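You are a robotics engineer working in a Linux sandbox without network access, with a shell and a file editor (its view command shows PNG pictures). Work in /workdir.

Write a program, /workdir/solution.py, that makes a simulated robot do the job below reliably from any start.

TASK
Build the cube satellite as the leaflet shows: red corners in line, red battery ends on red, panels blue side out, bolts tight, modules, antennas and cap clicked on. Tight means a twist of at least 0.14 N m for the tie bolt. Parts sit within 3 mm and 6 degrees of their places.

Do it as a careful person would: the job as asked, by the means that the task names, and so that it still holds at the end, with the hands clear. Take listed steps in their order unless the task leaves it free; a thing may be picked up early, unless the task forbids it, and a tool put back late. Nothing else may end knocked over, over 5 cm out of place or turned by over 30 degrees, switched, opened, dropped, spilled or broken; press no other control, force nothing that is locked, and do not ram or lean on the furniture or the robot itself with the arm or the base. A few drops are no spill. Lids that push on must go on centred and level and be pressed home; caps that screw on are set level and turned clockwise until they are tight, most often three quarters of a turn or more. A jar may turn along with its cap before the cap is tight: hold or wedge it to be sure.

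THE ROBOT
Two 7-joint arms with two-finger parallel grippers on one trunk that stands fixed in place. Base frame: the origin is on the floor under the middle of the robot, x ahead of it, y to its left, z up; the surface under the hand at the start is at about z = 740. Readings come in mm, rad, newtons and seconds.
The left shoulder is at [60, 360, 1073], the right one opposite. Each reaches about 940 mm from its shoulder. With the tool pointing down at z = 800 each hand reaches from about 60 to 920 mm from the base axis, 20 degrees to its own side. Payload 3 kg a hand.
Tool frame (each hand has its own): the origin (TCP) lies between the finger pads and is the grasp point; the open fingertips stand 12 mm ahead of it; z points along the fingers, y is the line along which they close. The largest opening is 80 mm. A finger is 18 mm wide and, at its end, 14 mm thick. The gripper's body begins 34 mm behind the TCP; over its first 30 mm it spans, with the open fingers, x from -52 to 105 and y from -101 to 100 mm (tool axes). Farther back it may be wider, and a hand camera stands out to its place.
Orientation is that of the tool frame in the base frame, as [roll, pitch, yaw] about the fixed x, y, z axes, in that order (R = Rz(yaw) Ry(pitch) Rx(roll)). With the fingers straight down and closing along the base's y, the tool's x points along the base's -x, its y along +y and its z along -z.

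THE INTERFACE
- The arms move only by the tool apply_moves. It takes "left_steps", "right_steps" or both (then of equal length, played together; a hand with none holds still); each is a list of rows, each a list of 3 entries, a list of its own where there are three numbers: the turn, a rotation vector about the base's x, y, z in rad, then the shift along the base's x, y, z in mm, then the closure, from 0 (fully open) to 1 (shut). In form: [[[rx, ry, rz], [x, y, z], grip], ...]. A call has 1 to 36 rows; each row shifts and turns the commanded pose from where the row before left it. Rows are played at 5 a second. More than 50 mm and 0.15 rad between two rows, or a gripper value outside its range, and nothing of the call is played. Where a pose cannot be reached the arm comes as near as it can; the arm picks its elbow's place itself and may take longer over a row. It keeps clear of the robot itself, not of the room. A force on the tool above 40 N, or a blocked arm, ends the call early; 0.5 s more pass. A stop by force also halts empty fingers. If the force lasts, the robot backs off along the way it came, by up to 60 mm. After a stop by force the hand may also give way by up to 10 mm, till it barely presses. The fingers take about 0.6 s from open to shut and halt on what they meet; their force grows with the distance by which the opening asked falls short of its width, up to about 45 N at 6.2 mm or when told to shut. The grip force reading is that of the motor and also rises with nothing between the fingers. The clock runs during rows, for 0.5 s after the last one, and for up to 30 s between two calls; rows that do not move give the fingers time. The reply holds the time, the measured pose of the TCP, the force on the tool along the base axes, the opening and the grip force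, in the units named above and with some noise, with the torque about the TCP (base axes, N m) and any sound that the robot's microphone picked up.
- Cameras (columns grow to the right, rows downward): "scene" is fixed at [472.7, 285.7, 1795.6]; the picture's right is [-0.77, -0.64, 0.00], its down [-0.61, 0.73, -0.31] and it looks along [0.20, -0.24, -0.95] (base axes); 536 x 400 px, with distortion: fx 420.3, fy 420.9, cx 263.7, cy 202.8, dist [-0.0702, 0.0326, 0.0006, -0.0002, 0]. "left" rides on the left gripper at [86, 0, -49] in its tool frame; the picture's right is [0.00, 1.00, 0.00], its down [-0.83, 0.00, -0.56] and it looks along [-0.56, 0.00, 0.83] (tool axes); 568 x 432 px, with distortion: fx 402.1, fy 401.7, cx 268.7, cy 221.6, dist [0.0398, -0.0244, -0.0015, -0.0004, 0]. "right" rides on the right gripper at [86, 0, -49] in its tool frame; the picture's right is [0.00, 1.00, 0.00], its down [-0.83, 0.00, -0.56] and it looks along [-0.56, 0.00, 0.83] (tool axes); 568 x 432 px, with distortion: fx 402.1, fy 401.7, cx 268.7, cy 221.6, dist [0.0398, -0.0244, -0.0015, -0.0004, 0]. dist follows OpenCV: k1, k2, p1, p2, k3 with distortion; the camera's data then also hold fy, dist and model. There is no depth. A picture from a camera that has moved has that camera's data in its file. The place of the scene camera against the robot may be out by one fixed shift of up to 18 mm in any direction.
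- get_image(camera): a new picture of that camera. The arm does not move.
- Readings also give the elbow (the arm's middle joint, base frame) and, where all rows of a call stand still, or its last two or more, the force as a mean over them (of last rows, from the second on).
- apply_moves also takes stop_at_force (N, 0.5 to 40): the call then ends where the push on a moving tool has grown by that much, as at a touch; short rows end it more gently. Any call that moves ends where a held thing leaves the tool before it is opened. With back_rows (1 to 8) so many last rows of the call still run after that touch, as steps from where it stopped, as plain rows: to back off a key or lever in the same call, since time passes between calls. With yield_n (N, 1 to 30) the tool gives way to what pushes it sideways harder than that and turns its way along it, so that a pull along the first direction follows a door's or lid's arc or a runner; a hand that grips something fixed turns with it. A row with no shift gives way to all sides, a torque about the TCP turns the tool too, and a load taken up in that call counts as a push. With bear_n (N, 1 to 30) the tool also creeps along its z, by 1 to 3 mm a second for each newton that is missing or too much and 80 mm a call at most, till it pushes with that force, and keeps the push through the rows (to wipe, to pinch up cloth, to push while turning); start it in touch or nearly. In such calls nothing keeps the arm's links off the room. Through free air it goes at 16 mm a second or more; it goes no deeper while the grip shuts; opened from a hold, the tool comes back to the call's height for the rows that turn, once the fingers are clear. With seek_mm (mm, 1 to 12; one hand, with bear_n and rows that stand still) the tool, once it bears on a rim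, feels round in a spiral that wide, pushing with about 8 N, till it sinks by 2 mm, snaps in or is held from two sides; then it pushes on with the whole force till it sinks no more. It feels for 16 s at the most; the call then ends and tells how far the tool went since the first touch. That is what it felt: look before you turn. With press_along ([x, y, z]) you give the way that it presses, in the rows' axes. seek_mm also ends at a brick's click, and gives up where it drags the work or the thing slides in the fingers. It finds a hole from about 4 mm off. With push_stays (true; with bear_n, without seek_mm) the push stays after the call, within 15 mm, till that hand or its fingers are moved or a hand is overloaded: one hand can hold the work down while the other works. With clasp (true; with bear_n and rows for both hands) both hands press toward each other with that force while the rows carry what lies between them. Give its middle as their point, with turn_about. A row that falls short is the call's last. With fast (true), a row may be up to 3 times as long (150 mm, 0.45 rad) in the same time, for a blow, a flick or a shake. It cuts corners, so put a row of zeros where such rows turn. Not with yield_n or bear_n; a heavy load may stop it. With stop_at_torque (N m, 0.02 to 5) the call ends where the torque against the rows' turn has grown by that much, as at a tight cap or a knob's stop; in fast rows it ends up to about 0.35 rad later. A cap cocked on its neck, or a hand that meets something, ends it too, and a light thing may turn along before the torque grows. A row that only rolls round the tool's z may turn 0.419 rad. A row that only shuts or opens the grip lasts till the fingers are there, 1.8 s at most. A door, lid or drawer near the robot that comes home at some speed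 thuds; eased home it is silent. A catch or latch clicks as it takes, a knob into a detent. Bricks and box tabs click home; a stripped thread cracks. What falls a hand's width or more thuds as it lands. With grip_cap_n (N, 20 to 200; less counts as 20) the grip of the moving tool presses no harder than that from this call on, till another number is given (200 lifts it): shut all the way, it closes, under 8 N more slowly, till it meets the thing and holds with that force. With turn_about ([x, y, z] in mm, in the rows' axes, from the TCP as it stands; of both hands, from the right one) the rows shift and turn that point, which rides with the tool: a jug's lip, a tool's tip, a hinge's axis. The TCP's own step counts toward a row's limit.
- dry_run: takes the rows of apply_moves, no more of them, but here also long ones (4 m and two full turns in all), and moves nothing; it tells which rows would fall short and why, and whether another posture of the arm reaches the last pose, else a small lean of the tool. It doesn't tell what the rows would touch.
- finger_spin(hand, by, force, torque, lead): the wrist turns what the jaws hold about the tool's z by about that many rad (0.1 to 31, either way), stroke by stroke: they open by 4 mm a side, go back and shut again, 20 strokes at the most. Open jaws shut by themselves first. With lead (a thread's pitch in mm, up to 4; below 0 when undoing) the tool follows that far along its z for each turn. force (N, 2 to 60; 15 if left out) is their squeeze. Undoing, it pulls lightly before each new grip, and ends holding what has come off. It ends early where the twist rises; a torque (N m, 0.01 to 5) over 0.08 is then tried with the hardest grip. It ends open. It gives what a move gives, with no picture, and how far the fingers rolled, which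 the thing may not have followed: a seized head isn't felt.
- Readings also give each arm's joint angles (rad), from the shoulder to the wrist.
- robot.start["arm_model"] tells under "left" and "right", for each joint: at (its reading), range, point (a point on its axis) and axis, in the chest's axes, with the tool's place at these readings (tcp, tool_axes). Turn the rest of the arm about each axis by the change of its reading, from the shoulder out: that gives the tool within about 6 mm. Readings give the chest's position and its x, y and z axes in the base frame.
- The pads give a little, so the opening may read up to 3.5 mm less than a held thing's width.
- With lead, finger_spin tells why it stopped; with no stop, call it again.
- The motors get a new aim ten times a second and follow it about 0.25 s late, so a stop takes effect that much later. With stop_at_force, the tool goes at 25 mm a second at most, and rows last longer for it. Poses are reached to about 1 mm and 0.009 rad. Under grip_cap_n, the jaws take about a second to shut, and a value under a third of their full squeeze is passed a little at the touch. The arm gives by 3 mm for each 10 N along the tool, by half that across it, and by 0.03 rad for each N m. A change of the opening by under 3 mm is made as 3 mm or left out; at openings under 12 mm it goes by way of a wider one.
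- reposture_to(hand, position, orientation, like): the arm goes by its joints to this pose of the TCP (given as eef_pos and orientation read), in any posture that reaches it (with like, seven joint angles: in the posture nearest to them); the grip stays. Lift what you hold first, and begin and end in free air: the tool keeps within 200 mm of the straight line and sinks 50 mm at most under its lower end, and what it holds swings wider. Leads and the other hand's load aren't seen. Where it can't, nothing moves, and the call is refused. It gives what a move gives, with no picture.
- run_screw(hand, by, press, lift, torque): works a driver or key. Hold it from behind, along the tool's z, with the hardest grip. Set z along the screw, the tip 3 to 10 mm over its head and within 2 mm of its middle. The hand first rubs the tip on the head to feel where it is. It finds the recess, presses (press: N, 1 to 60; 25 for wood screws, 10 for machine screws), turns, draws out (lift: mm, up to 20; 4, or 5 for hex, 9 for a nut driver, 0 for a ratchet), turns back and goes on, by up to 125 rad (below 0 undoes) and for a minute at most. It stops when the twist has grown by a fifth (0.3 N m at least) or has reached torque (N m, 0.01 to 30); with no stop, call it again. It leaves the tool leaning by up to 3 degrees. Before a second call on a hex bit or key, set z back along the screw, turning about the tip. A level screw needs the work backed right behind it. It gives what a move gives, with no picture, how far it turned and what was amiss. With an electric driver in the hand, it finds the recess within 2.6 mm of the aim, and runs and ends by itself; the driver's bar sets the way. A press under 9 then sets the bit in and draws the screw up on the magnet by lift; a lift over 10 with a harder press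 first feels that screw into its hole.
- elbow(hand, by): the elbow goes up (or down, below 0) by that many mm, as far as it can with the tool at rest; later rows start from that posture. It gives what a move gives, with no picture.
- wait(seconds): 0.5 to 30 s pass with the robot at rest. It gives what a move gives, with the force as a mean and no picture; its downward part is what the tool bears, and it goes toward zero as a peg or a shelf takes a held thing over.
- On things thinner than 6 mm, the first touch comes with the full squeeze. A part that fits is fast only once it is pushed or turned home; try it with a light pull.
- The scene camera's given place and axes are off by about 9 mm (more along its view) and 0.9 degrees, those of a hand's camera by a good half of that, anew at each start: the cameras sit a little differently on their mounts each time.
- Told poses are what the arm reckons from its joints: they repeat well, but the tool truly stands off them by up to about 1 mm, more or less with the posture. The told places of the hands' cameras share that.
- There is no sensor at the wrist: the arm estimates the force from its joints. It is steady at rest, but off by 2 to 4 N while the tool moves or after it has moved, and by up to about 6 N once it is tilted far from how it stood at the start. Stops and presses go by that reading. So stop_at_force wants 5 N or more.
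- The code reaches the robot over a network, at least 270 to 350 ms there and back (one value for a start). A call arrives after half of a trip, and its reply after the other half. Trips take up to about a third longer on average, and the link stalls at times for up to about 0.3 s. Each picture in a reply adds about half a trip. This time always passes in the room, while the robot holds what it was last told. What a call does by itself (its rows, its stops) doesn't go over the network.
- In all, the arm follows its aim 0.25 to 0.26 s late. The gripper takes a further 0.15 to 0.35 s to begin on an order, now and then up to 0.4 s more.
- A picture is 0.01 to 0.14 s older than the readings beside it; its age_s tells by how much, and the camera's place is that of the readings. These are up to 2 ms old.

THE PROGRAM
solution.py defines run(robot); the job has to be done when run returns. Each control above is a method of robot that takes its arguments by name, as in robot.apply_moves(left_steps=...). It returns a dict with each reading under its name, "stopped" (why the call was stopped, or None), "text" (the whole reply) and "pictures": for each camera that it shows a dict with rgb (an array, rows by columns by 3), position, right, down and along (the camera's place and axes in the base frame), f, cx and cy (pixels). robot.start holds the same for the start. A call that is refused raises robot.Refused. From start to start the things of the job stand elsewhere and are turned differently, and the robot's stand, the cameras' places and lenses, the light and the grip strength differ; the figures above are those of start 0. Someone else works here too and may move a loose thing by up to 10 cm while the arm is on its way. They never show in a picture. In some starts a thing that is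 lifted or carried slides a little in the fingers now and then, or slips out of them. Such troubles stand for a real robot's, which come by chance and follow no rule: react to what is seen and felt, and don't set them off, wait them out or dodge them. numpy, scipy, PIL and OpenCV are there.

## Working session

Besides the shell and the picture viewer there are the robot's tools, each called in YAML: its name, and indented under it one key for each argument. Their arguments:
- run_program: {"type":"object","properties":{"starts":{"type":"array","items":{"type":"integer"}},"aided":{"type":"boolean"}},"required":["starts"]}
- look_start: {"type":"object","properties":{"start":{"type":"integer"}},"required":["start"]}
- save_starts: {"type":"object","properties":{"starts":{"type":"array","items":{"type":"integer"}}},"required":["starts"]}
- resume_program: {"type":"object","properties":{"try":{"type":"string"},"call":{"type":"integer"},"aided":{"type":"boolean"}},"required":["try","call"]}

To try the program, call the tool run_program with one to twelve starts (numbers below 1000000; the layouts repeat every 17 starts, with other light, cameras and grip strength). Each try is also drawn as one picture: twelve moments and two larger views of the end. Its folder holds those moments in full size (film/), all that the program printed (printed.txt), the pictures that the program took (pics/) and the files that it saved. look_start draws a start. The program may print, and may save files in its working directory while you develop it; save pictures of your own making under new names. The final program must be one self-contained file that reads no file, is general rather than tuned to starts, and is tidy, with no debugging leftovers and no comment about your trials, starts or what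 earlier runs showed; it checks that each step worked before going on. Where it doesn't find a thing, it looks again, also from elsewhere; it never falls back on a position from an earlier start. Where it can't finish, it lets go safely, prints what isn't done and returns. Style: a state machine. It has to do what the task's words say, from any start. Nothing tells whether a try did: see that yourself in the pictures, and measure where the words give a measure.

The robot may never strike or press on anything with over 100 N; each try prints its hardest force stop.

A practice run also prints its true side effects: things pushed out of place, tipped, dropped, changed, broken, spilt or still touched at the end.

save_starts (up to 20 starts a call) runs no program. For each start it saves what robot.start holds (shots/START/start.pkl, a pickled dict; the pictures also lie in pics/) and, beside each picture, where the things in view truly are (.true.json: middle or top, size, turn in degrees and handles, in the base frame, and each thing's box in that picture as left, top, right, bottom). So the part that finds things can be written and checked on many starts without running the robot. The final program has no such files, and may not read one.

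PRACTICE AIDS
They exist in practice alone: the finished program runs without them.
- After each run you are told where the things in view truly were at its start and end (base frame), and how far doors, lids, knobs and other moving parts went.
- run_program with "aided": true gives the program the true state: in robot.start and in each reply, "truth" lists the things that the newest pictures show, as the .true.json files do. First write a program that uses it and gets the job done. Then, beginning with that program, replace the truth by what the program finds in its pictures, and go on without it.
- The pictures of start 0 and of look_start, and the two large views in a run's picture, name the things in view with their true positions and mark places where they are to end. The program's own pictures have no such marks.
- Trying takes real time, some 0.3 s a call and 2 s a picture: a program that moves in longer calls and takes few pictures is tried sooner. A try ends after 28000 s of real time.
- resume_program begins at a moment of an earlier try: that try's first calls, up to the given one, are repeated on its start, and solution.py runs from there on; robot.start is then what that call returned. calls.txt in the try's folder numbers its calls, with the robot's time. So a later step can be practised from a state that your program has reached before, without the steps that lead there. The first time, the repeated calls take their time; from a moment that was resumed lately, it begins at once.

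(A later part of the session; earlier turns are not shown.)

View /workdir/tmp/ends.png

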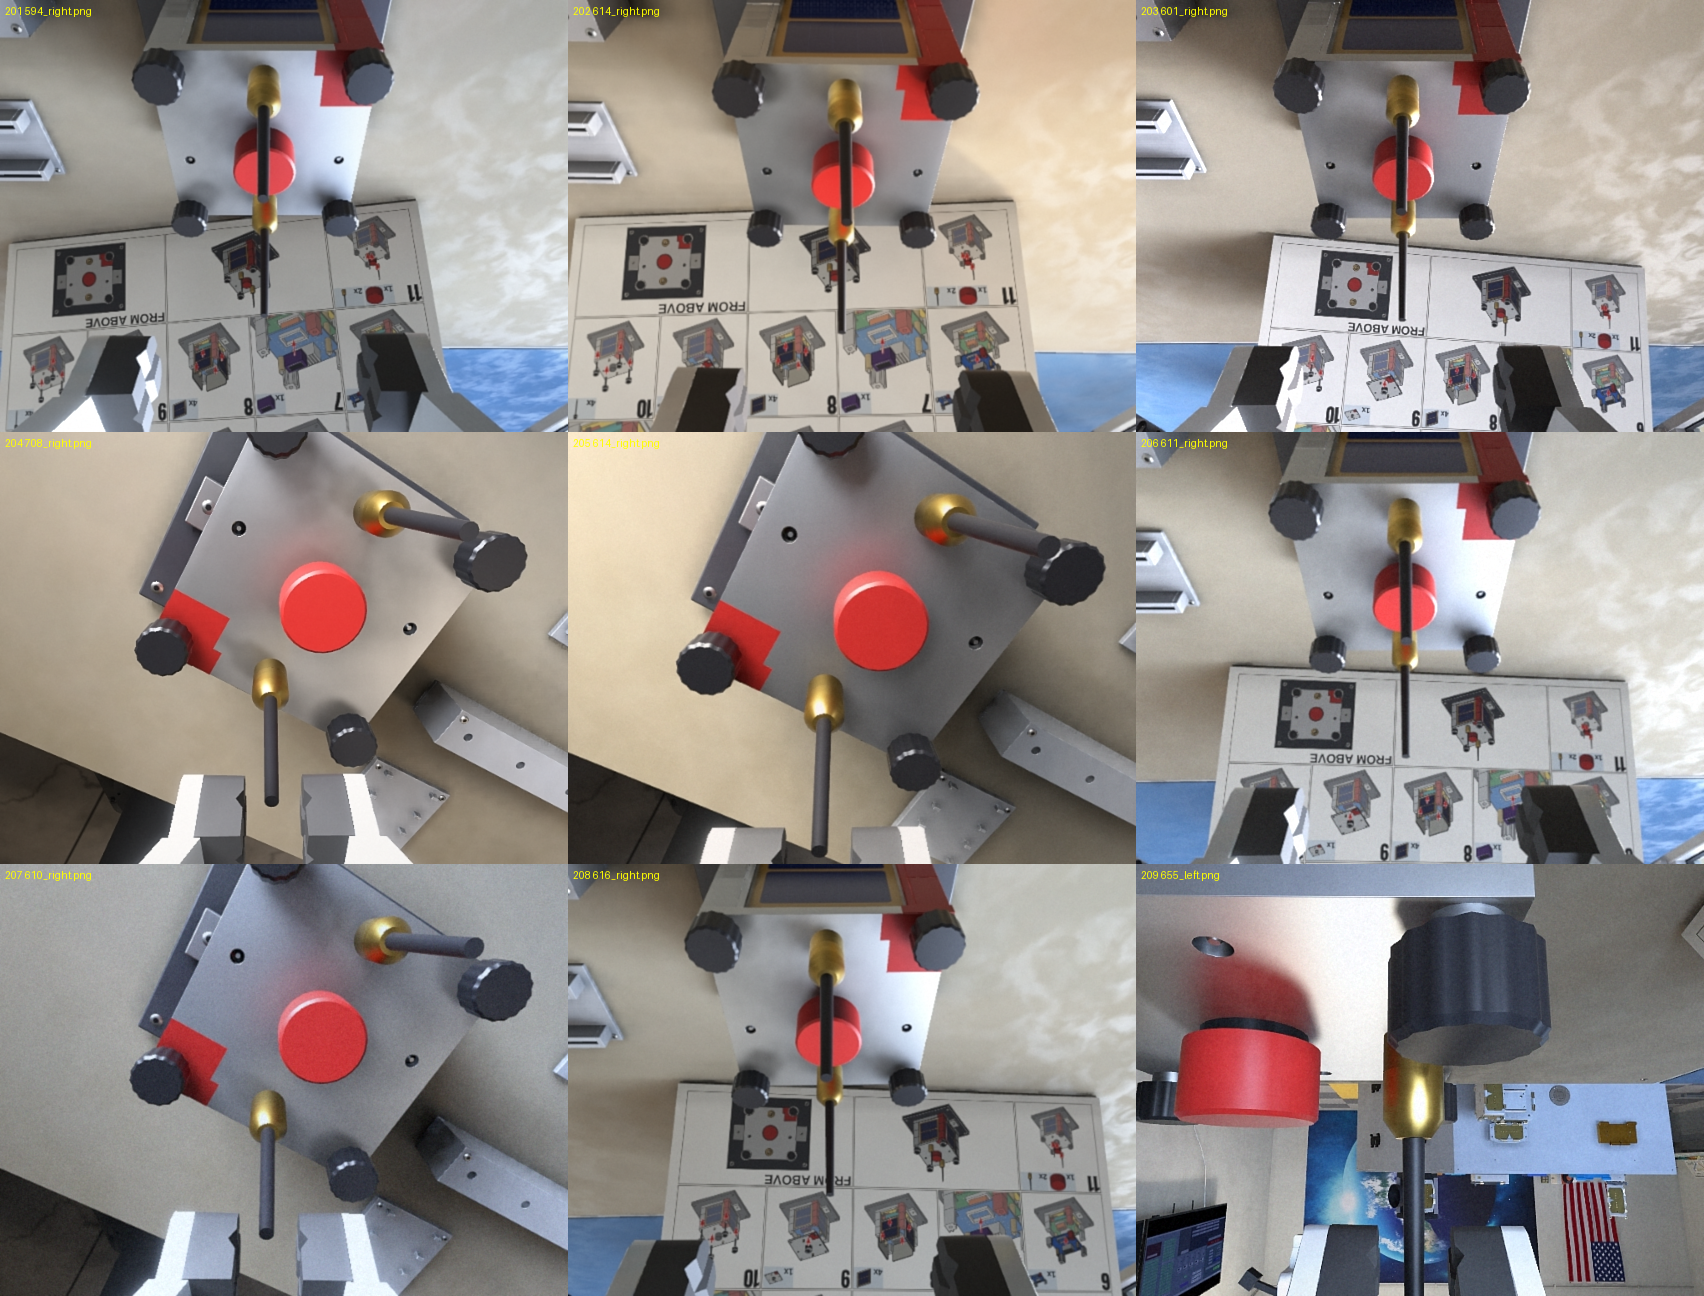

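View /workdir/runs/039_start202/film.png

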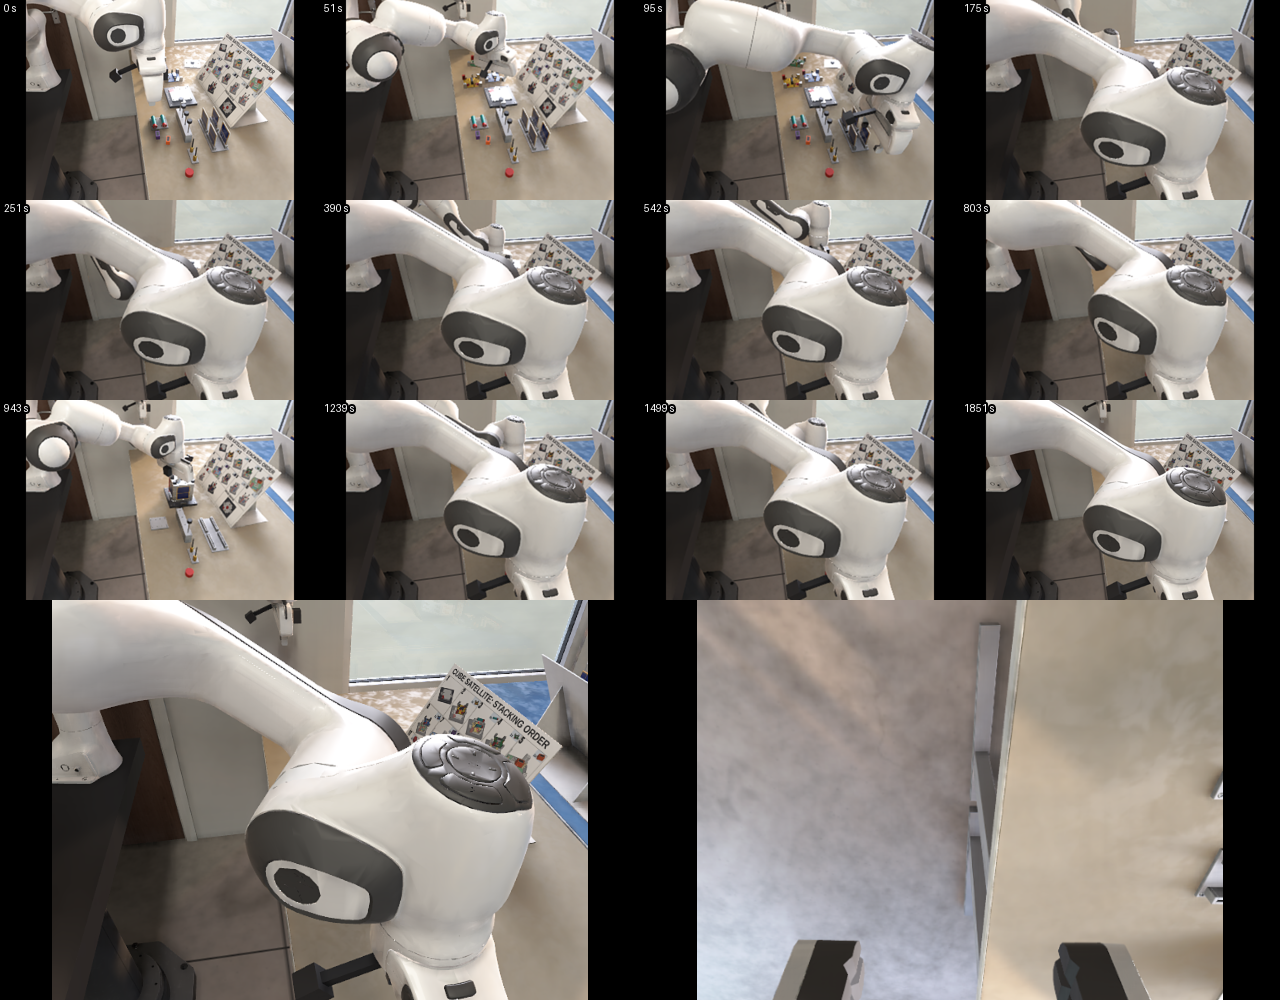

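```bash
cd /workdir; cat src/e_parts.py; cat src/g_hands.py
```

```text
# ------------------------------------------------------------------- parts

# hand is the tool's pose in the part's frame. A rough grip lets the part square up between the jaws.
# For a thin grip the fingertips go down to what the part lies on.
Grip = namedtuple('Grip', 'hand width opening cost rough thin', defaults=[False, False])
HALF_TURN = (0, 180)
ANY_TURN = range(0, 360, 15)
# The shut fingers with the lower side of their tips on a point, and the fingers around a bolt's head.
PUSHES = np.array([tool(yaw=yaw, lean=lean) @ at(6 * np.sign(lean), 0, -12)
                   for yaw in ANY_TURN for lean in (0, -8, 8, -14, 14, -20, 20)])
TURNING = np.array([tool(z=114, yaw=yaw, lean=lean) for yaw in ANY_TURN for lean in (0, -3, -4, -5, -7)])


def grips(frame, leans, width, opening, cost=0.0, back=None):
    """Grips that close along the frame's y and lean about it, the camera on either side.

    The fingertips end level with the frame or, given back, the pads are that far behind its origin.
    A raised camera is preferred: it sees best where a part stands over its place.
    """
    result = []
    for yaw, lean in itertools.product(HALF_TURN, leans):
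        hand, angle = tool(yaw=yaw, lean=lean), np.radians(lean)
        hand = hand @ at(z=-3.5 - (back or 0))
        if back is None:
            hand = shifted(hand, UP * (8.5 * np.cos(angle) + 8.75 * abs(np.sin(angle))))
        result.append(Grip(frame @ hand, width, opening, cost + (0.4 - lean / 40) * (lean < 0)))
    return result


def rough_grips(shape, where):
    """Grips from above on a small part just as it lies, squarely or not, by its middle or near an end."""
    points, middle, options = placed(where, shape.skin), placed(where, shape.centre), []
    for yaw, along, depth in itertools.product(range(0, 180, 15), (0, -18, 18), (13, 8)):
        frame = at(*middle[:2], 0, yaw) @ at(along)
        x, y, z = placed(inv(frame), points).T
        level = max(z[abs(x) < 9].max(initial=0) - depth, TABLE + 2)
        spanned, pinched = y[abs(x) < 9], y[(abs(x) < 9) & (z > level + 2)]
        if min(x.max(), -x.min()) > 6 and len(pinched) and np.ptp(pinched) > np.ptp(spanned) - 0.7:
            frame = inv(where) @ frame @ at(0, (spanned.min() + spanned.max()) / 2, level)
            options.append((round(np.ptp(spanned)), frame, abs(along) / 20 + 8 / depth))
    least = min([width for width, _, _ in options] + [45])
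    return [grip._replace(rough=True) for width, frame, cost in options if width < least + 20
            for grip in grips(frame, (0, -15, 15, -30, 30, -42, 42), width, width + 8, cost + (width - least) / 15)]


class Kind:
    """A kind of part: how it is gripped, which turns leave it the same and how it can lie on the table.

    ways_up are pairs of pitch and roll, the usual one first.
    """

    def __init__(self, name, shape, all_grips, spins=(at(),), ways_up=((0, 0),), clicks=False):
        self.name, self.shape, self.grips, self.clicks = name, shape, all_grips, clicks
        self.spins, self.is_round = np.array(spins), len(spins) > 2
        self.rests = [self.lying(at(pitch=pitch, roll=roll)) for pitch, roll in ways_up]
        self.leanings = [self.lying(at(pitch=tip) @ at(yaw=yaw) @ rest) for rest in self.rests[1:] or self.rests
                         for tip in (18, 36, 54, 72) for yaw in range(0, 360, 45)]

    def lying(self, where, level=0.0):
        return shifted(where, UP * (level - self.shape.lowest(where)))

    def flat(self, where):
        """The nearest pose in which the part rests on the table. It does not stay on end if it can lie."""
        rests = self.rests[1:] if self.shape.radius > 35 and self.rests[1:] else self.rests
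        up = max(((rest @ spin)[2, :3] for rest in rests for spin in self.spins), key=lambda up: up @ where[2, :3])
        axes = Rotation.align_vectors([UP], [where[:3, :3] @ up])[0].as_matrix() @ where[:3, :3]
        return self.lying(pose(placed(where, self.shape.centre) - axes @ self.shape.centre, axes), TABLE)

    def levelled(self, where):
        """The same pose; a round part on its side is rolled until its x is level."""
        if not self.is_round or abs(where[2, 2]) > 0.7:
            return where
        x = unit(np.cross(UP, where[:3, 2]))
        return pose(where[:3, 3], np.transpose([x, np.cross(where[:3, 2], x), where[:3, 2]]))

    def unspun(self, where, before):
        """A newly fitted pose, or its twin that is turned most like the pose before."""
        if not self.is_round:
            return min(where @ self.spins, key=lambda twin: apart(twin, before)[1])
        return pose(where[:3, 3], turn(np.cross(before[:3, 2], where[:3, 2])) @ before[:3, :3])

    def apart(self, a, b):
        """The shift of the middle from pose b to a and the angle between them, but for the part's symmetry."""
        shift = placed(a, self.shape.centre) - placed(b, self.shape.centre)
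        if self.is_round:
            return shift, tilt_of(inv(a) @ b)
        return shift, min(apart(a, b @ spin)[1] for spin in self.spins)


def kinds(shapes):
    slight, any_way = (0, -10, 10, -20, 20), [*range(-180, 180, 10), -25, 25, -35, 35]
    steep = (0, -6, 6, -12, 12, -18, 18, -24, 24, -30, 30, -36, 36, -42, 42)
    sink = grips(at(12, 0, 9.5, 90), slight, 20, 32) + grips(at(20, 0, 12), steep, 36, 39, 1.2)
    block = grips(at(z=10), any_way, 30, 44, back=6) + grips(at(z=10, yaw=90), any_way, 16, 30, 1.5, back=6.5)
    lying = at(roll=-90) @ at(z=-5.5)
    sides = ((0, 0), (90, 0), (0, 90), (0, 180))
    two_ways, all_round = ([at(yaw=yaw) for yaw in yaws] for yaws in (HALF_TURN, ANY_TURN))
    upright = grips(at(z=71), steep, 70.4, 77, back=0) + grips(at(0, 0, 60, 90), steep, 2, 14, 0.5)
    fallen = [grip._replace(thin=True) for side in (1, -1) for z in (73, 57, 42)
              for grip in grips(at(-0.5 * side, 0, z, 0, 90 * side), (0, -15, 15, -30, 30, 40, 47), 70.4, 79, 1)]
    return {kind.name: kind for kind in (
        Kind('yellow deck', shapes.yellow, grips(at(0, 0, 6.5, 90), slight + (-30, 30), 11.8, 28)),
        Kind('green deck', shapes.green, sink),
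        Kind('blue deck', shapes.blue, sink),
        Kind('top plate', shapes.top, [grip for yaw in range(-60, 61, 15)
                                       for grip in grips(at(0, 0, 7.2, yaw), steep, 23.6, 40)]),
        Kind('orange module', shapes.orange, block, two_ways, sides, clicks=True),
        Kind('purple module', shapes.purple, block, two_ways, sides, clicks=True),
        Kind('cell', shapes.cell, grips(lying @ at(yaw=90), slight, 18, 30) + grips(lying, (0,), 64, 74, 0.5),
             all_round, ((0, 90),)),
        Kind('panel', shapes.panel, upright + fallen, (at(), at(z=82.8, roll=180)), ((0, 0), (90, 0), (-90, 0))),
        Kind('bolt', shapes.bolt, grips(at(z=98.5), steep[:9], 19.4, 30)
             + grips(at(z=105.5), (-40, 40), 19.4, 34, 2, back=6), all_round, ((0, 0), (0, 86))),
        Kind('cap', shapes.cap, grips(at(z=8), any_way, 29, 44, back=5.5), all_round,
             ((0, 0), (0, 180), (0, 90)), clicks=True),
        Kind('antenna', shapes.antenna, grips(at(z=37), steep[:11], 4, 22)
             + grips(at(z=11), (-44, 44), 13.4, 24, 2, back=9), all_round, ((0, 0), (0, 90)), clicks=True))}


class Thing:
    """A part, a holder or the jig. Its pose is None while it is held or not found."""

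    def __init__(self, name, shape, kind=None):
        self.name, self.shape, self.kind = name, shape, kind
        self.pose = self.last_seen = self.place = None
        self.fast, self.screwed_in = False, 0.0

    def seen_at(self, where):
        self.pose = self.kind.levelled(where) if self.kind else where
        self.last_seen = placed(where, self.shape.centre)


class Place:
    """Where a part can go: seat is its pose in the host's frame, or in the base frame.

    The part begins to enter at mouth, is surely in at inside and is let go at release, all heights above the seat.
    """

    def __init__(self, kind, host, seat, mouth, release=0.0, aside=0.0):
        self.kind, self.host, self.seat = kind, host, seat
        self.mouth, self.release, self.aside = mouth, release, aside
        self.inside = min((mouth + release) / 2 + 0.6 * kind.clicks, release + 8)
        self.leeway = THREAD + 2 if kind.name == 'bolt' else 1.8

    @property
    def pose(self):
        return self.host.pose @ self.seat if self.host else self.seat

    def above(self, height):
        """The part's pose on its way in."""
        return shifted(self.pose, UP * height + self.aside * self.pose[:3, 0])

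    def height_of(self, part):
        """How high a part stands above the seat, or None if it has not entered."""
        shift, angle = self.kind.apart(part.pose, self.pose)
        entered = norm(shift[:2]) < 2.5 + 0.05 * shift[2] and angle < 6 and shift[2] < self.mouth - 1
        return shift[2] if entered else None


class Holder(Thing):
    """A fixture that holds the parts of one kind at the start. play is their freedom in a slot."""

    def __init__(self, name, shape, kind, slots, mouth, release, patch, play):
        super().__init__(name, shape)
        self.holds, self.full, self.play = kind, filled(shape, kind.shape, slots, *patch), play
        self.rest = pose(axes=slots[0][:3, :3])
        self.slots = [[Place(kind, self, pose(slot[:3, 3]) @ at(yaw=yaw) @ self.rest, mouth, release)
                       for yaw in HALF_TURN] for slot in slots]

    def seat_of(self, part):
        """The pose of the seat in which a part stands, or None."""
        for place in itertools.chain(*self.slots):
            shift, angle = part.kind.apart(part.pose, place.pose)
            if norm(shift) < 5.5 and angle < 6:
                return part.kind.unspun(place.pose, part.pose)
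        return None


def leaflet(jig, parts):
    """The places of the parts, in the order of the leaflet."""
    yellow, green, blue, top, orange, purple, cell, panel, bolt, cap, antenna = (parts[name] for name in (
        'yellow deck', 'green deck', 'blue deck', 'top plate', 'orange module', 'purple module',
        'cell', 'panel', 'bolt', 'cap', 'antenna'))
    storey, socket = at(z=STOREY), at(-26, 0, 3.5)
    return [
        Place(yellow.kind, jig, at(), 5),
        *(Place(cell.kind, yellow, at(29.5 * side, 0, 12, roll=90), 14, 9.5, 1.5 * side) for side in (1, -1)),
        Place(green.kind, yellow, storey, 4.5),
        Place(orange.kind, green, socket, 5.5, 2),
        Place(blue.kind, green, storey, 4.5),
        Place(purple.kind, blue, socket, 5.5, 2),
        *(Place(panel.kind, blue, at(yaw=yaw) @ at(-SLOT, 0, -2 * STOREY), 3 * STOREY, 36)
          for yaw in (-90, 180, 0, 90)),
        Place(top.kind, blue, storey, 4.5),
        *(Place(bolt.kind, top, at(HOLE * a, HOLE * b, -89), 95, 20) for a, b in CORNERS),
        Place(cap.kind, top, at(z=10), 11.5),
        *(Place(antenna.kind, top, at(x, 0, 6), 8) for x in (PEG, -PEG))]


# ------------------------------------------------------ moving and looking

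class Hands:
    """Both arms. One works at a time, while the other waits at its side."""

    def __init__(self, robot, world):
        self.world = world
        self.arms = [Arm(robot, 'left'), Arm(robot, 'right')]

    def park(self, arm):
        if not arm.parked:
            arm.move(*self.world.ground().route(arm, arm.home, None))
            arm.parked = True

    def take_turn(self, arm):
        for other in self.arms:
            if other is not arm:
                self.park(other)
        self.arm = arm

    def travel(self, arm, goal, opening, load=None, step=40):
        self.take_turn(arm)
        ground = self.world.ground()
        clearance = ground.lift(fingers(opening), arm.aim, 3)
        if opening < arm.opening and clearance > 0:
            arm.rise(clearance)
        arm.parked, arm.opening = False, opening
        if arm.is_wound_up() and not load:
            arm.move(*ground.route(arm, tool(*(arm.shoulder + (540, 0, -20))), None))
            arm.unwind()
        arm.move(*ground.route(arm, goal, load), step=step)

    def view(self, arm, target, distance, side, lean):
        """A picture of a point from about the wished view, or None where the arm cannot get there."""
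        ground, (x, y, _) = self.world.ground(), target - arm.shoulder
        for farther, flatter in sorted(itertools.product(range(5), range(6)), key=sum):
            hand = tool(yaw=np.degrees(np.arctan2(y, x)) + side, lean=lean - 8 * flatter)
            hand = shifted(hand, target - placed(hand @ arm.mount, (0, 0, distance + 25 * farther)))
            if arm.slack(hand) > 12 and arm.strain(hand) < 4 and ground.hand_lift(hand, OPEN, 20, 20) < 0:
                self.travel(arm, hand, OPEN)
                return arm.look()
        return None

    def views_of(self, target, distance, sides=(0, 65, -65)):
        """Yields pictures of a point from several sides."""
        arm = min(self.arms, key=lambda arm: norm(target - arm.shoulder) + 100 * arm.parked)
        for side in sides:
            picture = self.view(arm, target, distance, side, 12)
            if picture:
                yield picture

    def sweep(self):
        """Yields pictures of the whole table, each round from another side."""
        near = ((650, 130), (650, 370), (840, 370), (840, 130))
        wide = ((620, 20), (620, 260), (620, 500), (820, 520), (900, 280), (820, 20))
        for side, spots in ((0, near), (50, wide), (-50, wide)):
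            for arm in sorted(self.arms, key=lambda arm: arm.parked):
                for x, y in spots:
                    picture = self.view(arm, np.array([x, arm.sign * y, TABLE]), 310, -side * arm.sign, 10)
                    if picture:
                        yield picture
```

```bash
cd /workdir; cat src/f_world.py
```

```text
# ------------------------------------------------------- world and planning

HOVER = 45.0
DRAG_LENGTHS = (30, 50, 75, 105, 140, 180, 220, 260)
# hand is the tool's pose at the pick, spin the part's turn at its place.
Move = namedtuple('Move', 'cost arm grip hand spin place')
NO_MOVE = Move(np.inf, None, None, None, None, None)


def least_costly(moves):
    return min(moves, key=lambda move: move.cost)


class Ground:
    """The highest points of the things, for keeping the hand above them."""

    def __init__(self, scene, floor=TABLE):
        points = np.vstack([np.zeros((0, 3))] + [placed(where, shape.skin) for shape, where in scene])
        points = points[np.argsort(-points[:, 2])]
        self.points = points[np.unique(np.round(points[:, :2]) @ (1, 1e4), return_index=True)[1]]
        self.floor = floor

    def lift(self, body, where, margin):
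        """How far a body has to rise to be above everything."""
        bottom, middle = body.lowest(where) - margin, placed(where, body.centre)
        near = self.points[self.points[:, 2] > bottom]
        near = near[norm(near[:, :2] - middle[:2], axis=1) < body.radius + 2 * margin]
        hits = body.first_hit(placed(inv(where), near), where[2, :3], margin)
        return max(self.floor - bottom, -hits.min(initial=np.inf))

    def hand_lift(self, hand, opening, finger_margin, palm_margin):
        return max(self.lift(fingers(round(opening, 1)), hand, finger_margin), self.lift(PALM, hand, palm_margin))

    def crowding(self, hand, opening):
        """The cost of coming down to a pose of the hand; endless where it would touch."""
        if self.hand_lift(hand, opening, 0.2, 5) > 0:
            return np.inf
        return (1.5 * (self.lift(PALM, hand, 8) > 0)
                + 1.5 * (self.lift(fingers(round(opening, 1)), shifted(hand, -1.5 * UP), 0.2) > 0)
                + 0.5 * (self.lift(fingers(round(opening + 6, 1)), hand, 0.2) > 0))

    def headroom(self, hand, opening, load):
        """How far the hand has to rise to pass; load is a shape with its pose in the hand, or None."""
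        return max(self.hand_lift(hand, opening, 12, 15), self.lift(load[0], hand @ load[1], 12) if load else -np.inf)

    def route(self, arm, goal, load):
        """Poses that lead to a goal just high enough."""
        way = [arm.aim] + arm.between(arm.aim, goal, 30)
        heights = np.array([hand[2, 3] for hand in way])
        lifts = [self.headroom(hand, arm.opening, load) for hand in way]
        clear = np.maximum(heights, maximum_filter1d(heights + lifts, 3))
        clear = np.minimum(np.maximum.accumulate(clear), np.maximum.accumulate(clear[::-1])[::-1])
        way = [shifted(hand, UP * lift) for hand, lift in zip(way, clear - heights)]
        return way + [way[-1], goal] if clear[-1] > heights[-1] + 1 else way


class World:
    """All things and what is known of their poses."""

    def __init__(self):
        shapes = Catalogue()
        kind = kinds(shapes)
        self.jig, self.pads = Thing('jig', shapes.jig), shapes.pads
        self.holders = [
            Holder('cradle', shapes.cradle, kind['cell'], CELL_SLOTS, 5, 0, ('teal', 950),
                   (0.3, 2, 0.03, 0.002, 0.002, 0.01)),
            Holder('bolt block', shapes.bolt_block, kind['bolt'], BOLT_SLOTS, 40, 10, ('dark', 400), LEANING),
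            Holder('antenna stand', shapes.antenna_stand, kind['antenna'], ANTENNA_SLOTS, 9, 0, ('yellow', 250),
                   (0.3, 0.3, 0.1, 0.03, 0.03, 0.001)),
            Holder('panel rack', shapes.panel_rack, kind['panel'], PANEL_SLOTS, 12, 0, ('dark', 4000),
                   (0.08, 2, 0.08, 0.005, 0.05, 0.005))]
        counts = {holder.holds.name: len(holder.slots) for holder in self.holders}
        self.parts = [Thing(name, kind[name].shape, kind[name]) for name in kind for _ in range(counts.get(name, 1))]
        self.things = [self.jig] + self.holders + self.parts
        self.places = leaflet(self.jig, {part.name: part for part in self.parts})
        self.calibrated, self.area = False, None

    @property
    def surveyed(self):
        return self.area is not None

    def holder_of(self, part):
        return next((holder for holder in self.holders if holder.holds is part.kind), None)

    def scene(self, *without):
        return [(thing.shape, thing.pose) for thing in self.things if thing.pose is not None and thing not in without]

    def anchor(self, picture, host, *loose):
        """Corrects where a picture was taken by how a holder, or the jig with its storeys, shows in it.

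        loose are things in the way, as shapes with rough poses. Gives the arm's error at that pose.
        """
        things = [host] if host in self.holders else [self.jig] + [
            part for part in self.parts if part.place and part.name.endswith(('deck', 'plate'))]
        shape, where = stacked(*(thing.shape for thing in things)), things[0].pose
        picture.hiders += [(*thing, 1.5) for thing in loose]
        fit = track([picture], shape, where, self.scene(*things), FIXED)
        error = (fit.pose[:3, 3] - where[:3, 3]) * confirms(fit, shape, where)
        picture.taken_from(shifted(picture.hand, -error))
        return error

    def ground(self, *without):
        """Until all things are found, the hand stays above the tallest there could be."""
        return Ground(self.scene(*without), TABLE if self.surveyed else TABLE + 125)

    def is_vacant(self, shape, where, *without):
        """Whether a shape at this pose would be clear of the insides of the known things, and not far behind them."""
        if self.surveyed and placed(where, shape.centre)[0] > self.area[1, 0] + 50:
            return False
        points, inside = placed(where, 0.9 * shape.skin[::5] + 0.1 * shape.centre), 0
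        for other, other_where in self.scene(*without):
            local = placed(inv(other_where), points)
            if norm(local.mean(0) - other.centre) < other.radius + shape.radius:
                twin = other is shape and norm(local.mean(0) - shape.skin.mean(0)) < 12
                inside += twin + (other.colour_at(local) != '').mean()
        return inside < 0.2

    def find_in(self, pictures, kind):
        """The pose of a stray part, or None. It may lie on the table, lean on something or lie on top of it."""
        shape, scene = kind.shape, self.scene()
        for rests, options in ((kind.rests, {}), (kind.leanings, {'freedom': LOOSE}), (kind.rests, {'split': True}),
                               (kind.rests, {'freedom': LOOSE, 'levels': TABLE + np.arange(4, 125, 11)})):
            fits = search(pictures, shape, rests, scene, **options)
            for fit in [fit for fit in fits if self.is_vacant(shape, fit.pose)][:3]:
                freer = track(pictures, shape, fit.pose, scene, LOOSE)
                fit = right_way_up(pictures, shape, freer if merit(freer) > merit(fit) + 0.08 else fit, scene)
                shown = fit.count / len(shape.edge)
                sure = is_sure(fit, shape) and shown > 0.3 or fit.edges > 0.75 and merit(fit) > 1 and shown > 0.8
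                if sure and self.is_vacant(shape, fit.pose):
                    return fit.pose
        return None

    def fit_at(self, pictures, part, place, seat):
        """The best fit of a part that stands on a seat, or on its way in."""
        scene = self.scene(part)
        rough = max((refine(pictures, part.shape, shifted(seat, UP * height), scene, FIXED, reaches=(4, 2))
                     for height in np.arange(0, place.mouth + 3, 2.5)), key=merit)
        fit = track(pictures, part.shape, rough.pose, scene, SETTLED)
        return fit if merit(fit) > merit(rough) + 0.05 else rough

    def leaflet_risk(self, hands):
        """The cost of hand poses that reach to where the leaflet may lean, behind the jig."""
        corners = (hands @ np.transpose([(112, 0, -42, 1), (0, 101, -34, 1), (0, -101, -34, 1)]))
        beyond = corners[..., 0, :] - self.jig.pose[0, 3] - 135 - 0.55 * (corners[..., 2, :] - TABLE)
        return np.clip(beyond.max(-1) / 20, 0, 1)

    def mark_area(self):
        """Notes two corners between which there is table: it bears the things, and stands about midway before us."""
        points = np.vstack([Ground(self.scene()).points[:, :2] * (1, side) for side in (1, -0.85)])
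        self.area = np.array([points.min(0), points.max(0)])

    def is_on_table(self, shape, spot):
        return min(*(spot[:2] - self.area[0]), *(self.area[1] - spot[:2])) > 0.4 * shape.radius

    def free_spots(self, part):
        """A few spots on the table with room for a part and a hand, some for each arm."""
        grid = itertools.product(*map(np.arange, *self.area, (20, 20)))
        grid = np.array([spot for spot in grid if self.is_on_table(part.shape, spot)])
        points = self.ground(part).points[::4]
        needed = np.maximum(part.shape.radius, 75 * (points[:, 2] > TABLE + 36))
        room = np.array([(norm(points[:, :2] - spot, axis=1) - needed).min() for spot in grid])
        score = np.minimum(room, 70) - 0.12 * norm(grid - self.jig.pose[:2, 3], axis=1) - 0.1 * grid[:, 0]
        spots, to_the_left = [], []
        for index in np.argsort(-score):
            side = grid[index, 1] > self.jig.pose[1, 3] + 100
            if room[index] > 5 and to_the_left.count(side) < 2 and all(norm(grid[index] - spot) > 90 for spot in spots):
                spots.append(grid[index])
                to_the_left.append(side)
        return spots


class Planner:
    """Chooses arm and grip for a part, and a stop on the way where no grip serves for both ends."""

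    def __init__(self, world, arms, part, barred, ignored=None, rough=False):
        self.world, self.arms, self.part, self.barred = world, arms, part, barred
        self.kind = Kind(part.name, part.shape, rough_grips(part.shape, part.pose)) if rough else part.kind
        self.all_hands = self.kind.spins @ np.reshape([grip.hand for grip in self.kind.grips], (-1, 1, 4, 4))
        self.ground, self.spots, self.crowdings = world.ground(part, ignored), world.free_spots(part), {}

    def strain(self, arm, hands, rise):
        return arm.strain(hands, rise) + self.world.leaflet_risk(hands)

    def cheapest(self, hands, strains, opening):
        """The least cost among some poses of the hand, and the index of that pose."""
        best = np.inf, None
        for index in np.argsort(strains):
            if strains[index] >= best[0]:
                break
            key = hands[index].tobytes(), opening
            if key not in self.crowdings:
                self.crowdings[key] = self.ground.crowding(hands[index], opening)
            if strains[index] + self.crowdings[key] < best[0]:
                best = strains[index] + self.crowdings[key], index
        return best

    def is_alone_in(self, hand, grip):
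        """Whether the jaws would close on nothing but the part."""
        return self.ground.lift(fingers(round(grip.width, 1)), shifted(hand, 2 * UP), 0) < 0

    def direct(self, start, place):
        """The best move from a pose of the part to a place."""
        picks, puts = start @ self.all_hands, place.above(place.release) @ self.all_hands
        options = []
        for arm in self.arms:
            here, there = self.strain(arm, picks, HOVER), self.strain(arm, puts, place.mouth - place.release + 15)
            for k, grip in enumerate(self.kind.grips):
                extra = grip.cost + 0.3 * arm.parked + 3 * self.barred[arm.side, grip.hand.tobytes()]
                options.append((extra + here[k].min() + there[k].min(), extra, arm, k, here[k], there[k]))
        best = NO_MOVE
        for least, extra, arm, k, here, there in sorted(options, key=lambda option: option[0]):
            if least >= best.cost:
                break
            grip = self.kind.grips[k]
            pick_cost, i = self.cheapest(picks[k], here, grip.opening)
            put_cost, j = self.cheapest(puts[k], there + pick_cost, grip.width + 1.5)
            if extra + put_cost < best.cost and self.is_alone_in(picks[k, i], grip):
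                spin = self.kind.spins[j] @ inv(self.kind.spins[i])
                best = Move(extra + put_cost, arm, grip, picks[k, i], spin, place)
        return best

    def holder_stops(self):
        """The slots of the part's holder that no other part stands in or lies over."""
        holder, others = self.world.holder_of(self.part), Ground(self.world.scene(self.part, *self.world.holders))
        return [place for slot in (holder.slots if holder else ()) for place in slot
                if others.lift(self.part.shape, place.pose, 1) < 0]

    def table_stops(self, rest, tips=()):
        """Places on the table in a way of lying. A part set down tipped, but well short of its balance, falls flat."""
        def middle(pitch, roll):
            return placed(self.kind.lying(at(pitch=pitch, roll=roll) @ rest), self.kind.shape.centre)[2]

        rest = shifted(rest, -placed(rest, self.kind.shape.centre))
        tipped = [at()] + [at(pitch=pitch, roll=roll) for tip in tips for pitch, roll in ((tip, 0), (0, tip))
                           if middle(1.4 * pitch, 1.4 * roll) > middle(1.3 * pitch, 1.3 * roll)]
        return [Place(self.kind, None, self.kind.lying(at(*spot, 0, yaw) @ tip @ rest, TABLE), 0)
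                for spot in self.spots for yaw in range(0, 360, 45) for tip in tipped]

    def by_way_of(self, start, stops, places):
        best = NO_MOVE
        for stop in stops:
            first = self.direct(start, stop)
            if first.cost + 2 < best.cost:
                total = first.cost + 2 + min(self.direct(stop.pose, place).cost for place in places)
                best = least_costly([best, first._replace(cost=total)])
        return best

    def righting(self, start):
        """A move that lays a fallen part down nearer to its usual way up."""
        def askew(where):
            return np.degrees(np.arccos(np.clip(where[2, :3] @ self.kind.rests[0][2, :3], -1, 1)))

        rests = [rest for rest in self.kind.rests if askew(rest) < askew(start) - 30]
        stops = self.holder_stops() or [
            stop for rest in rests for stop in self.table_stops(rest, (-12, 12, -24, 24))]
        moves = [self.direct(start, stop) for stop in stops if askew(start) > 20]
        return min(moves, key=lambda move: move.cost + (askew(move.place.pose) / 20 if move.place else 0),
                   default=NO_MOVE)

    def moves_aside(self):
        """The moves that take the part to a free spot and leave it the same way up, the best first."""
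        moves = [self.direct(self.part.pose, stop) for stop in self.table_stops(self.part.kind.flat(self.part.pose))]
        return sorted((move for move in moves if move.arm), key=lambda move: move.cost)

    def turning_over(self, start):
        """The move that stands a lying panel on the table so that it falls on the side that is up now."""
        stops = self.table_stops(at(pitch=8 * np.sign(start[2, 0])))
        return least_costly([NO_MOVE] + [self.direct(start, stop) for stop in stops])

    def can_pick(self, where):
        options = [*zip(self.kind.grips, where @ self.all_hands),
                   *((grip, where @ grip.hand[None]) for grip in rough_grips(self.part.shape, where))]
        return any(np.isfinite(self.cheapest(hands, self.strain(arm, hands, HOVER), grip.opening)[0])
                   for arm in self.arms for grip, hands in options)

    def fingers_on_part(self):
        """Arms with poses in which their shut fingers rest on the part, the easiest first."""
        shape, start = self.part.shape, self.part.pose
        alone, middle = Ground([(shape, start)]), placed(start, shape.centre)
        spots = [middle] + [0.6 * point + 0.4 * middle for point in placed(start, shape.skin[::len(shape.skin) // 6])]
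        hands = [tool(*spot, yaw, lean) @ at(z=-12)
                 for spot in spots for yaw in ANY_TURN for lean in (0, -15, 15, -30, 30)]
        hands = np.array([shifted(hand, UP * alone.lift(fingers(0), hand, 0)) for hand in hands])
        options = [(strain + hand[2, 3] / 10, arm, hand) for arm in self.arms
                   for strain, hand in zip(self.strain(arm, hands, HOVER), hands) if np.isfinite(strain)]
        return [(arm, hand) for _, arm, hand in sorted(options, key=lambda option: option[0])
                if self.ground.hand_lift(hand, 0, 0.2, 6) < 0]

    def drags(self):
        """Yields arm, hand and a shift that drag the part to where a grip gets at it, or at least to more room."""
        shape, flat, touches = self.part.shape, self.kind.flat(self.part.pose), self.fingers_on_part()
        climb, tall = self.ground.lift(shape, flat, 0) + 1, self.ground.points[self.ground.points[:, 2] > TABLE + 36]

        def is_free(end):
            return self.ground.lift(shape, end, 4) < 4.1 and self.can_pick(end)

        def has_more_room(end):
            before, after = (norm((tall - placed(where, shape.centre))[:, :2], axis=1).min() for where in (flat, end))
            return after > before + 35

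        for helps, length, yaw in itertools.product((is_free, has_more_room), DRAG_LENGTHS, ANY_TURN):
            way = np.linspace(0, length * at(yaw=yaw)[:3, 0], length // 12)[1:]
            end = shifted(flat, way[-1])
            if (self.world.is_on_table(shape, placed(end, shape.centre)) and helps(end)
                    and all(self.ground.lift(shape, shifted(flat, by), 0) < climb for by in way)):
                for arm, hand in touches:
                    if np.isfinite(arm.strain(shifted(hand, way[-1]))) and all(
                            self.ground.hand_lift(shifted(hand, by), 0, 0.2, 8) < 0 for by in way):
                        yield arm, hand, way[-1]
                        break

    def plan(self, start, places):
        """The next move that brings the part from a pose nearer to one of the places."""
        move = least_costly(self.direct(start, place) for place in places)
        if move.arm is None:
            move = self.by_way_of(start, self.holder_stops() or self.table_stops(self.kind.rests[0]), places)
        return move if move.arm else self.righting(start)

    def with_part_held(self, arm, held, width, places):
        """The best place and turn for a part as it sits in the fingers."""
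        best = NO_MOVE
        for place in places:
            hands = place.above(place.release) @ self.kind.spins @ inv(held)
            cost, k = self.cheapest(hands, self.strain(arm, hands, place.mouth - place.release + 15), width + 1.5)
            if cost < best.cost:
                best = NO_MOVE._replace(cost=cost, spin=self.kind.spins[k], place=place)
        return best

    def working_pose(self, hands, opening, costs=0):
        """The arm and the pose among these that suit best for working on the part."""
        options = [(*self.cheapest(hands, costs + self.strain(arm, hands, 25) + 0.7 * arm.parked, opening), arm)
                   for arm in self.arms]
        _, index, arm = min(options, key=lambda option: option[0])
        if index is None:
            raise Mishap(f'no hand gets at the {self.part.name}')
        return arm, hands[index]
```

```bash
cd /workdir; cat src/d_arm.py; cat dev/build.py; ls dev; head -12 dev/t.py; grep -n -i -A8 "cap\b\|def top_plate\|lens" src/b_shapes.py | head -80
```

```text
# -------------------------------------------------------------------- arms

OPEN = 80.0
PALM = Body([box(21, 101, (-110, -34)), box((-52, 0), 17, (-82, -45)), box((0, 112), 18, (-85, -42)),
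             rod(0, 0, 46, (-207, -110)), rod(0, 0, 65, (-280, -150))])
TABLE_COLOUR = np.array([1, 0.97, 0.91])


class Mishap(Exception):
    """A step did not go as planned."""


class Slip(Mishap):
    """The part has left the fingers."""


class Arm:
    """One arm with its fingers and its camera."""

    def __init__(self, robot, side):
        self.robot, self.side = robot, side
        self.sign = 1 if side == 'left' else -1
        self.shoulder = np.add(robot.start['chest position'], robot.start['arm_model'][side]['point'][0])
        self.home = tool(*(self.shoulder + (575, 190 * self.sign, -70)))
        self.mount, self.bias = MOUNT, np.zeros(3)
        self.read(robot.start)
        self.aim, self.opening, self.first_joints = self.pose, OPEN, self.joints
        self.parked = self.clicked = False
        gain = TABLE_COLOUR / np.median(robot.start['pictures'][side]['rgb'].reshape(-1, 3), axis=0).clip(1)
        self.gain = gain / gain.mean()

    def read(self, reply):
        axes = Rotation.from_euler('xyz', reply[f'{self.side}_orientation']).as_matrix()
        self.pose = pose(reply[f'{self.side}_eef_pos'] + self.bias, axes)
        self.gap, self.push = reply[f'{self.side}_finger_gap'], norm(reply[f'{self.side}_contact_force'])
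        self.joints, self.stopped, self.text = reply[f'{self.side}_joint angles'], reply['stopped'], reply['text']

    def call(self, control, **arguments):
        try:
            self.read(getattr(self.robot, control)(**arguments))
        except self.robot.Refused as refusal:
            raise Mishap(f'{control} was refused: {refusal}') from refusal
        self.clicked |= bool(re.search('heard.*(snap|click)', self.text))

    def play(self, rows, **options):
        self.call('apply_moves', **{f'{self.side}_steps': rows}, **options)

    def correct_by(self, shift):
        """Adds a shift to all readings of the hand's place from now on."""
        self.bias, self.pose, self.aim = self.bias + shift, shifted(self.pose, shift), shifted(self.aim, shift)

    def look(self):
        raw = self.robot.get_image(camera=self.side)['pictures'][self.side]
        return Picture(raw, self.pose, self.mount, self.gain, self.gap)

    def slack(self, hands):
        """How many mm of reach are left at these poses of the hand."""
        along = hands[..., :3, 2]
        wrist = hands[..., :3, 3] - 207 * along - self.shoulder
        axial = (wrist * along).sum(-1)
        return 719 - np.hypot(axial, norm(wrist - axial[..., None] * along, axis=-1) - 88)

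    def roll(self, hands):
        """The hand's yaw as the wrist can take it, and how far that is from the middle of its range."""
        wrist = hands[..., :3, 3] - 207 * hands[..., :3, 2] - self.shoulder
        middle = np.degrees(np.arctan2(wrist[..., 1], wrist[..., 0])) - 45 * self.sign
        yaw = np.degrees(np.arctan2(-hands[..., 1, 0] - hands[..., 0, 1], hands[..., 1, 1] - hands[..., 0, 0]))
        roll = (yaw - middle + 180) % 360 - 180
        return middle + roll, roll

    def strain(self, hands, rise=0.0):
        """How awkward these poses are, also when raised; endless where they are out of reach."""
        slack = np.minimum(self.slack(hands), self.slack(shifted(hands, UP * rise)))
        yaw, roll = self.roll(hands)
        lean = 180 - tilt_of(hands)
        strain = ((lean / 30) ** 2 + np.maximum(20 - slack, 0) / 10 + np.maximum(abs(roll) - 135, 0) / 25
                  + 0.15 * (1 - np.cos(np.radians(yaw))))
        return np.where((slack > 5) & (abs(roll) < 163) & (lean < 55), strain, np.inf)

    def between(self, a, b, step, angle=0.14):
        """Evenly spaced poses after a and up to b."""
        ends = []
        for hand in (a, b):
            yaw = self.roll(hand)[0]
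            lean = turn_of(hand[:3, :3] @ tool(yaw=yaw)[:3, :3].T)
            ends.append(np.r_[hand[:3, 3], lean, yaw])
        change = ends[1] - ends[0]
        turns = norm(change[3:6]) + abs(np.radians(change[6]))
        count = int(np.ceil(max(norm(change[:3]) / step, turns / angle, 1)))
        return [pose(mix[:3], turn(mix[3:6]) @ tool(yaw=mix[6])[:3, :3])
                for mix in np.linspace(*ends, count + 1)[1:]]

    def rows(self, way, step, angle=0.145):
        poses = [self.aim]
        for goal in way:
            poses += self.between(poses[-1], goal, step, angle)
        return [[turn_of(b[:3, :3] @ a[:3, :3].T).tolist(), (b[:3, 3] - a[:3, 3]).tolist(), 1 - self.opening / OPEN]
                for a, b in zip(poses, poses[1:])]

    def reaches(self, *way):
        rows = self.rows(way, 250, 0.7)
        try:
            return 'fall short' not in self.robot.dry_run(**{f'{self.side}_steps': rows})['text']
        except self.robot.Refused:
            return True

    def move(self, *way, step=40, force=None):
        """Goes through the poses. With a force it may end at a touch, and tells whether it did."""
        rows = self.rows(way + way[-1:], step)
        options = {'stop_at_force': force} if force else {}
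        for first in range(0, len(rows), 36):
            self.play(rows[first:first + 36], **options)
            if self.stopped:
                self.aim = self.pose
                if 'left the tool' in self.stopped:
                    raise Slip(self.stopped)
                if force and 'force' in self.stopped:
                    return True
                raise Mishap(self.stopped)
        miss, angle = apart(way[-1], self.pose)
        if self.push > 9 or force and miss > 2.5 and 'out of reach' not in self.text:
            self.aim = way[-1]
            if force:
                return True
        else:
            self.aim = self.pose if miss > 2.5 else halfway(way[-1], self.pose)
        if miss > 6 or angle > 4:
            raise Mishap('the hand did not arrive')
        return False

    def is_wound_up(self):
        """Whether the shoulder's joints have run far round, so that they may come to their ends."""
        return abs(self.joints[1]) > 0.3 and max(abs(self.joints[0]), abs(self.joints[2])) > 1.9

    def unwind(self):
        """Takes a posture like the first one, with the hand where it is."""
        angles = Rotation.from_matrix(self.aim[:3, :3]).as_euler('xyz')
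        self.call('reposture_to', hand=self.side, position=(self.aim[:3, 3] - self.bias).tolist(),
                  orientation=angles.tolist(), like=list(self.first_joints))
        self.aim = self.pose

    def rise(self, by, step=25):
        self.move(shifted(self.aim, UP * by), step=step)

    def wipe(self, shift, force):
        """Moves sideways while it bears down on what it touches, then lifts off."""
        self.play(self.rows([shifted(self.aim, shift)], 7.5), bear_n=force, press_along=[0, 0, -1])
        self.play(self.rows([shifted(self.aim, UP * 15)], 5))
        self.aim = self.pose

    def jaws(self, opening):
        self.opening = opening
        self.play([[[0, 0, 0], [0, 0, 0], 1 - opening / OPEN]] * 3)
        if self.stopped:
            self.aim = self.pose

    def spin(self, by, torque, pitch):
        """Turns a bolt clockwise with the fingers. Tells how far, and the twist that it met."""
        self.call('finger_spin', hand=self.side, by=by, force=15, torque=torque, lead=pitch)
        self.aim, self.opening = self.pose, min(self.gap, OPEN)
        rolled, twist = (float(found[1]) if found else 0.0 for found in (
            re.search(r'rolled: (-?[\d.]+)', self.text), re.search(r'at about ([\d.]+) N m', self.text)))
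        return rolled, torque if 'rose to the torque' in self.text else twist


"""build.py [final | 'DEV dict source' | @file]"""
import glob,sys
src=''.join(open(f).read() for f in sorted(glob.glob('/workdir/src/[a-y]_*.py')))
arg=sys.argv[1] if len(sys.argv)>1 else '{}'
if arg!='final': src+='\n\n'+(open(arg[1:]).read() if arg[0]=='@' else 'DEV = '+arg)+'\n'+open('/workdir/dev/hooks.py').read()+(open('/workdir/dev/drop2.py').read()+'DEV["after"] = forced\n' if ' p=' in (open(arg[1:]).read() if arg[0]=='@' else arg)[-300:] else '')
compile(src,'solution.py','exec'); open('/workdir/solution.py','w').write(src); print(len(src.splitlines()),'lines')
a1.py
all.sh
arm0.py
ba1.py
ba2.py
base.py
build.py
c1.py
c2.py
c3.py
cal.py
cam.py
crop.py
d1.py
dl.py
dr.py
drop.txt
drop2.py
e1.py
e2.py
e3.py
e4.py
e5.py
f1.py
fi.py
g0.py
g1.py
g2.py
g3.py
h1.py
h2.py
he_left.npy
he_right.npy
hooks.py
i1.py
i2.py
i3.py
i4.py
i5.py
i6.py
i7.py
i8.py
i9.py
ih.py
l1.py
l2.py
lean.txt
lg.py
lo.py
log.py
m1.py
m2.py
mc.py
mc2.py
mk27.py
mock.py
mont.py
nom.py
p1.py
pc.py
ps.py
pv.py
r.py
rk.py
sh.py
sl.py
sl2.py
snap.py
sub.py
t.py
t1.py
t2.py
t3.py
t4.py
t6.py
vis0.py
x1.py
x2.py
x3.py
x4.py
x5.py
x6.py
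x7.py
x8.py
x9.py
import pickle,glob,json,time,sys,os
Y = np.eye(3)[1]
for f in sorted(glob.glob('/workdir/src/[a-y]_*.py')): exec(compile(open(f).read(),f,'exec'))
np.set_printoptions(precision=2,suppress=True,linewidth=200)
def told(raw): return pose(raw['position'],np.array([raw['right'],raw['down'],raw['along']]).T)
def gain_of(raw):
    m=np.median(raw['rgb'][::4,::4].reshape(-1,3),axis=0); g=np.array([1,.97,.91])/m; return g/g.mean()
def mk(raw,gap=80,mount=MOUNT,off=0,gain=None):
    return Picture(raw,shifted(told(raw)@inv(MOUNT),-np.array(off)*np.ones(3)),mount,gain_of(raw) if gain is None else gain,gap)
def over(p,items,scene=[],z=3,pad=15,label='',size=None):
    pts=[];ok=[]
    for sh,T in items:
246:        self.cap = Shape([rod(0, 0, 14.9, (0, 16), 'red'), rod(0, 0, 12.4, (-0.02, PAINT), 'hollow')],
247-                         2, 'red', 850, [(0, 0, 8)], 1.15)
248-        self.bolt = Shape(BOLT_SOLIDS, 2.5, 'dark', 400, [(0, 0, 106)])
249-        self.antenna = Shape(ANTENNA_SOLIDS, 2, 'yellow', 250, [(0, 0, 12)])
250-        self.panel = Shape(PANEL_SOLIDS, 3, 'even', 2500, [(0, 0, z) for z in (41.5, 24, 59)], 1.1)
251-        self.cradle = Shape([box(38, 36, (0, 4.5))] + [
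252-            box((x - 1.5, x + 1.5), (y - 2.5, y + 2.5), (4, 12))
253-            for x in (-32, -10, 10, 32) for y in (21, -21)], 4)
254-        self.bolt_block = Shape([box(14, 82, (0, 44.4))], 5)
```

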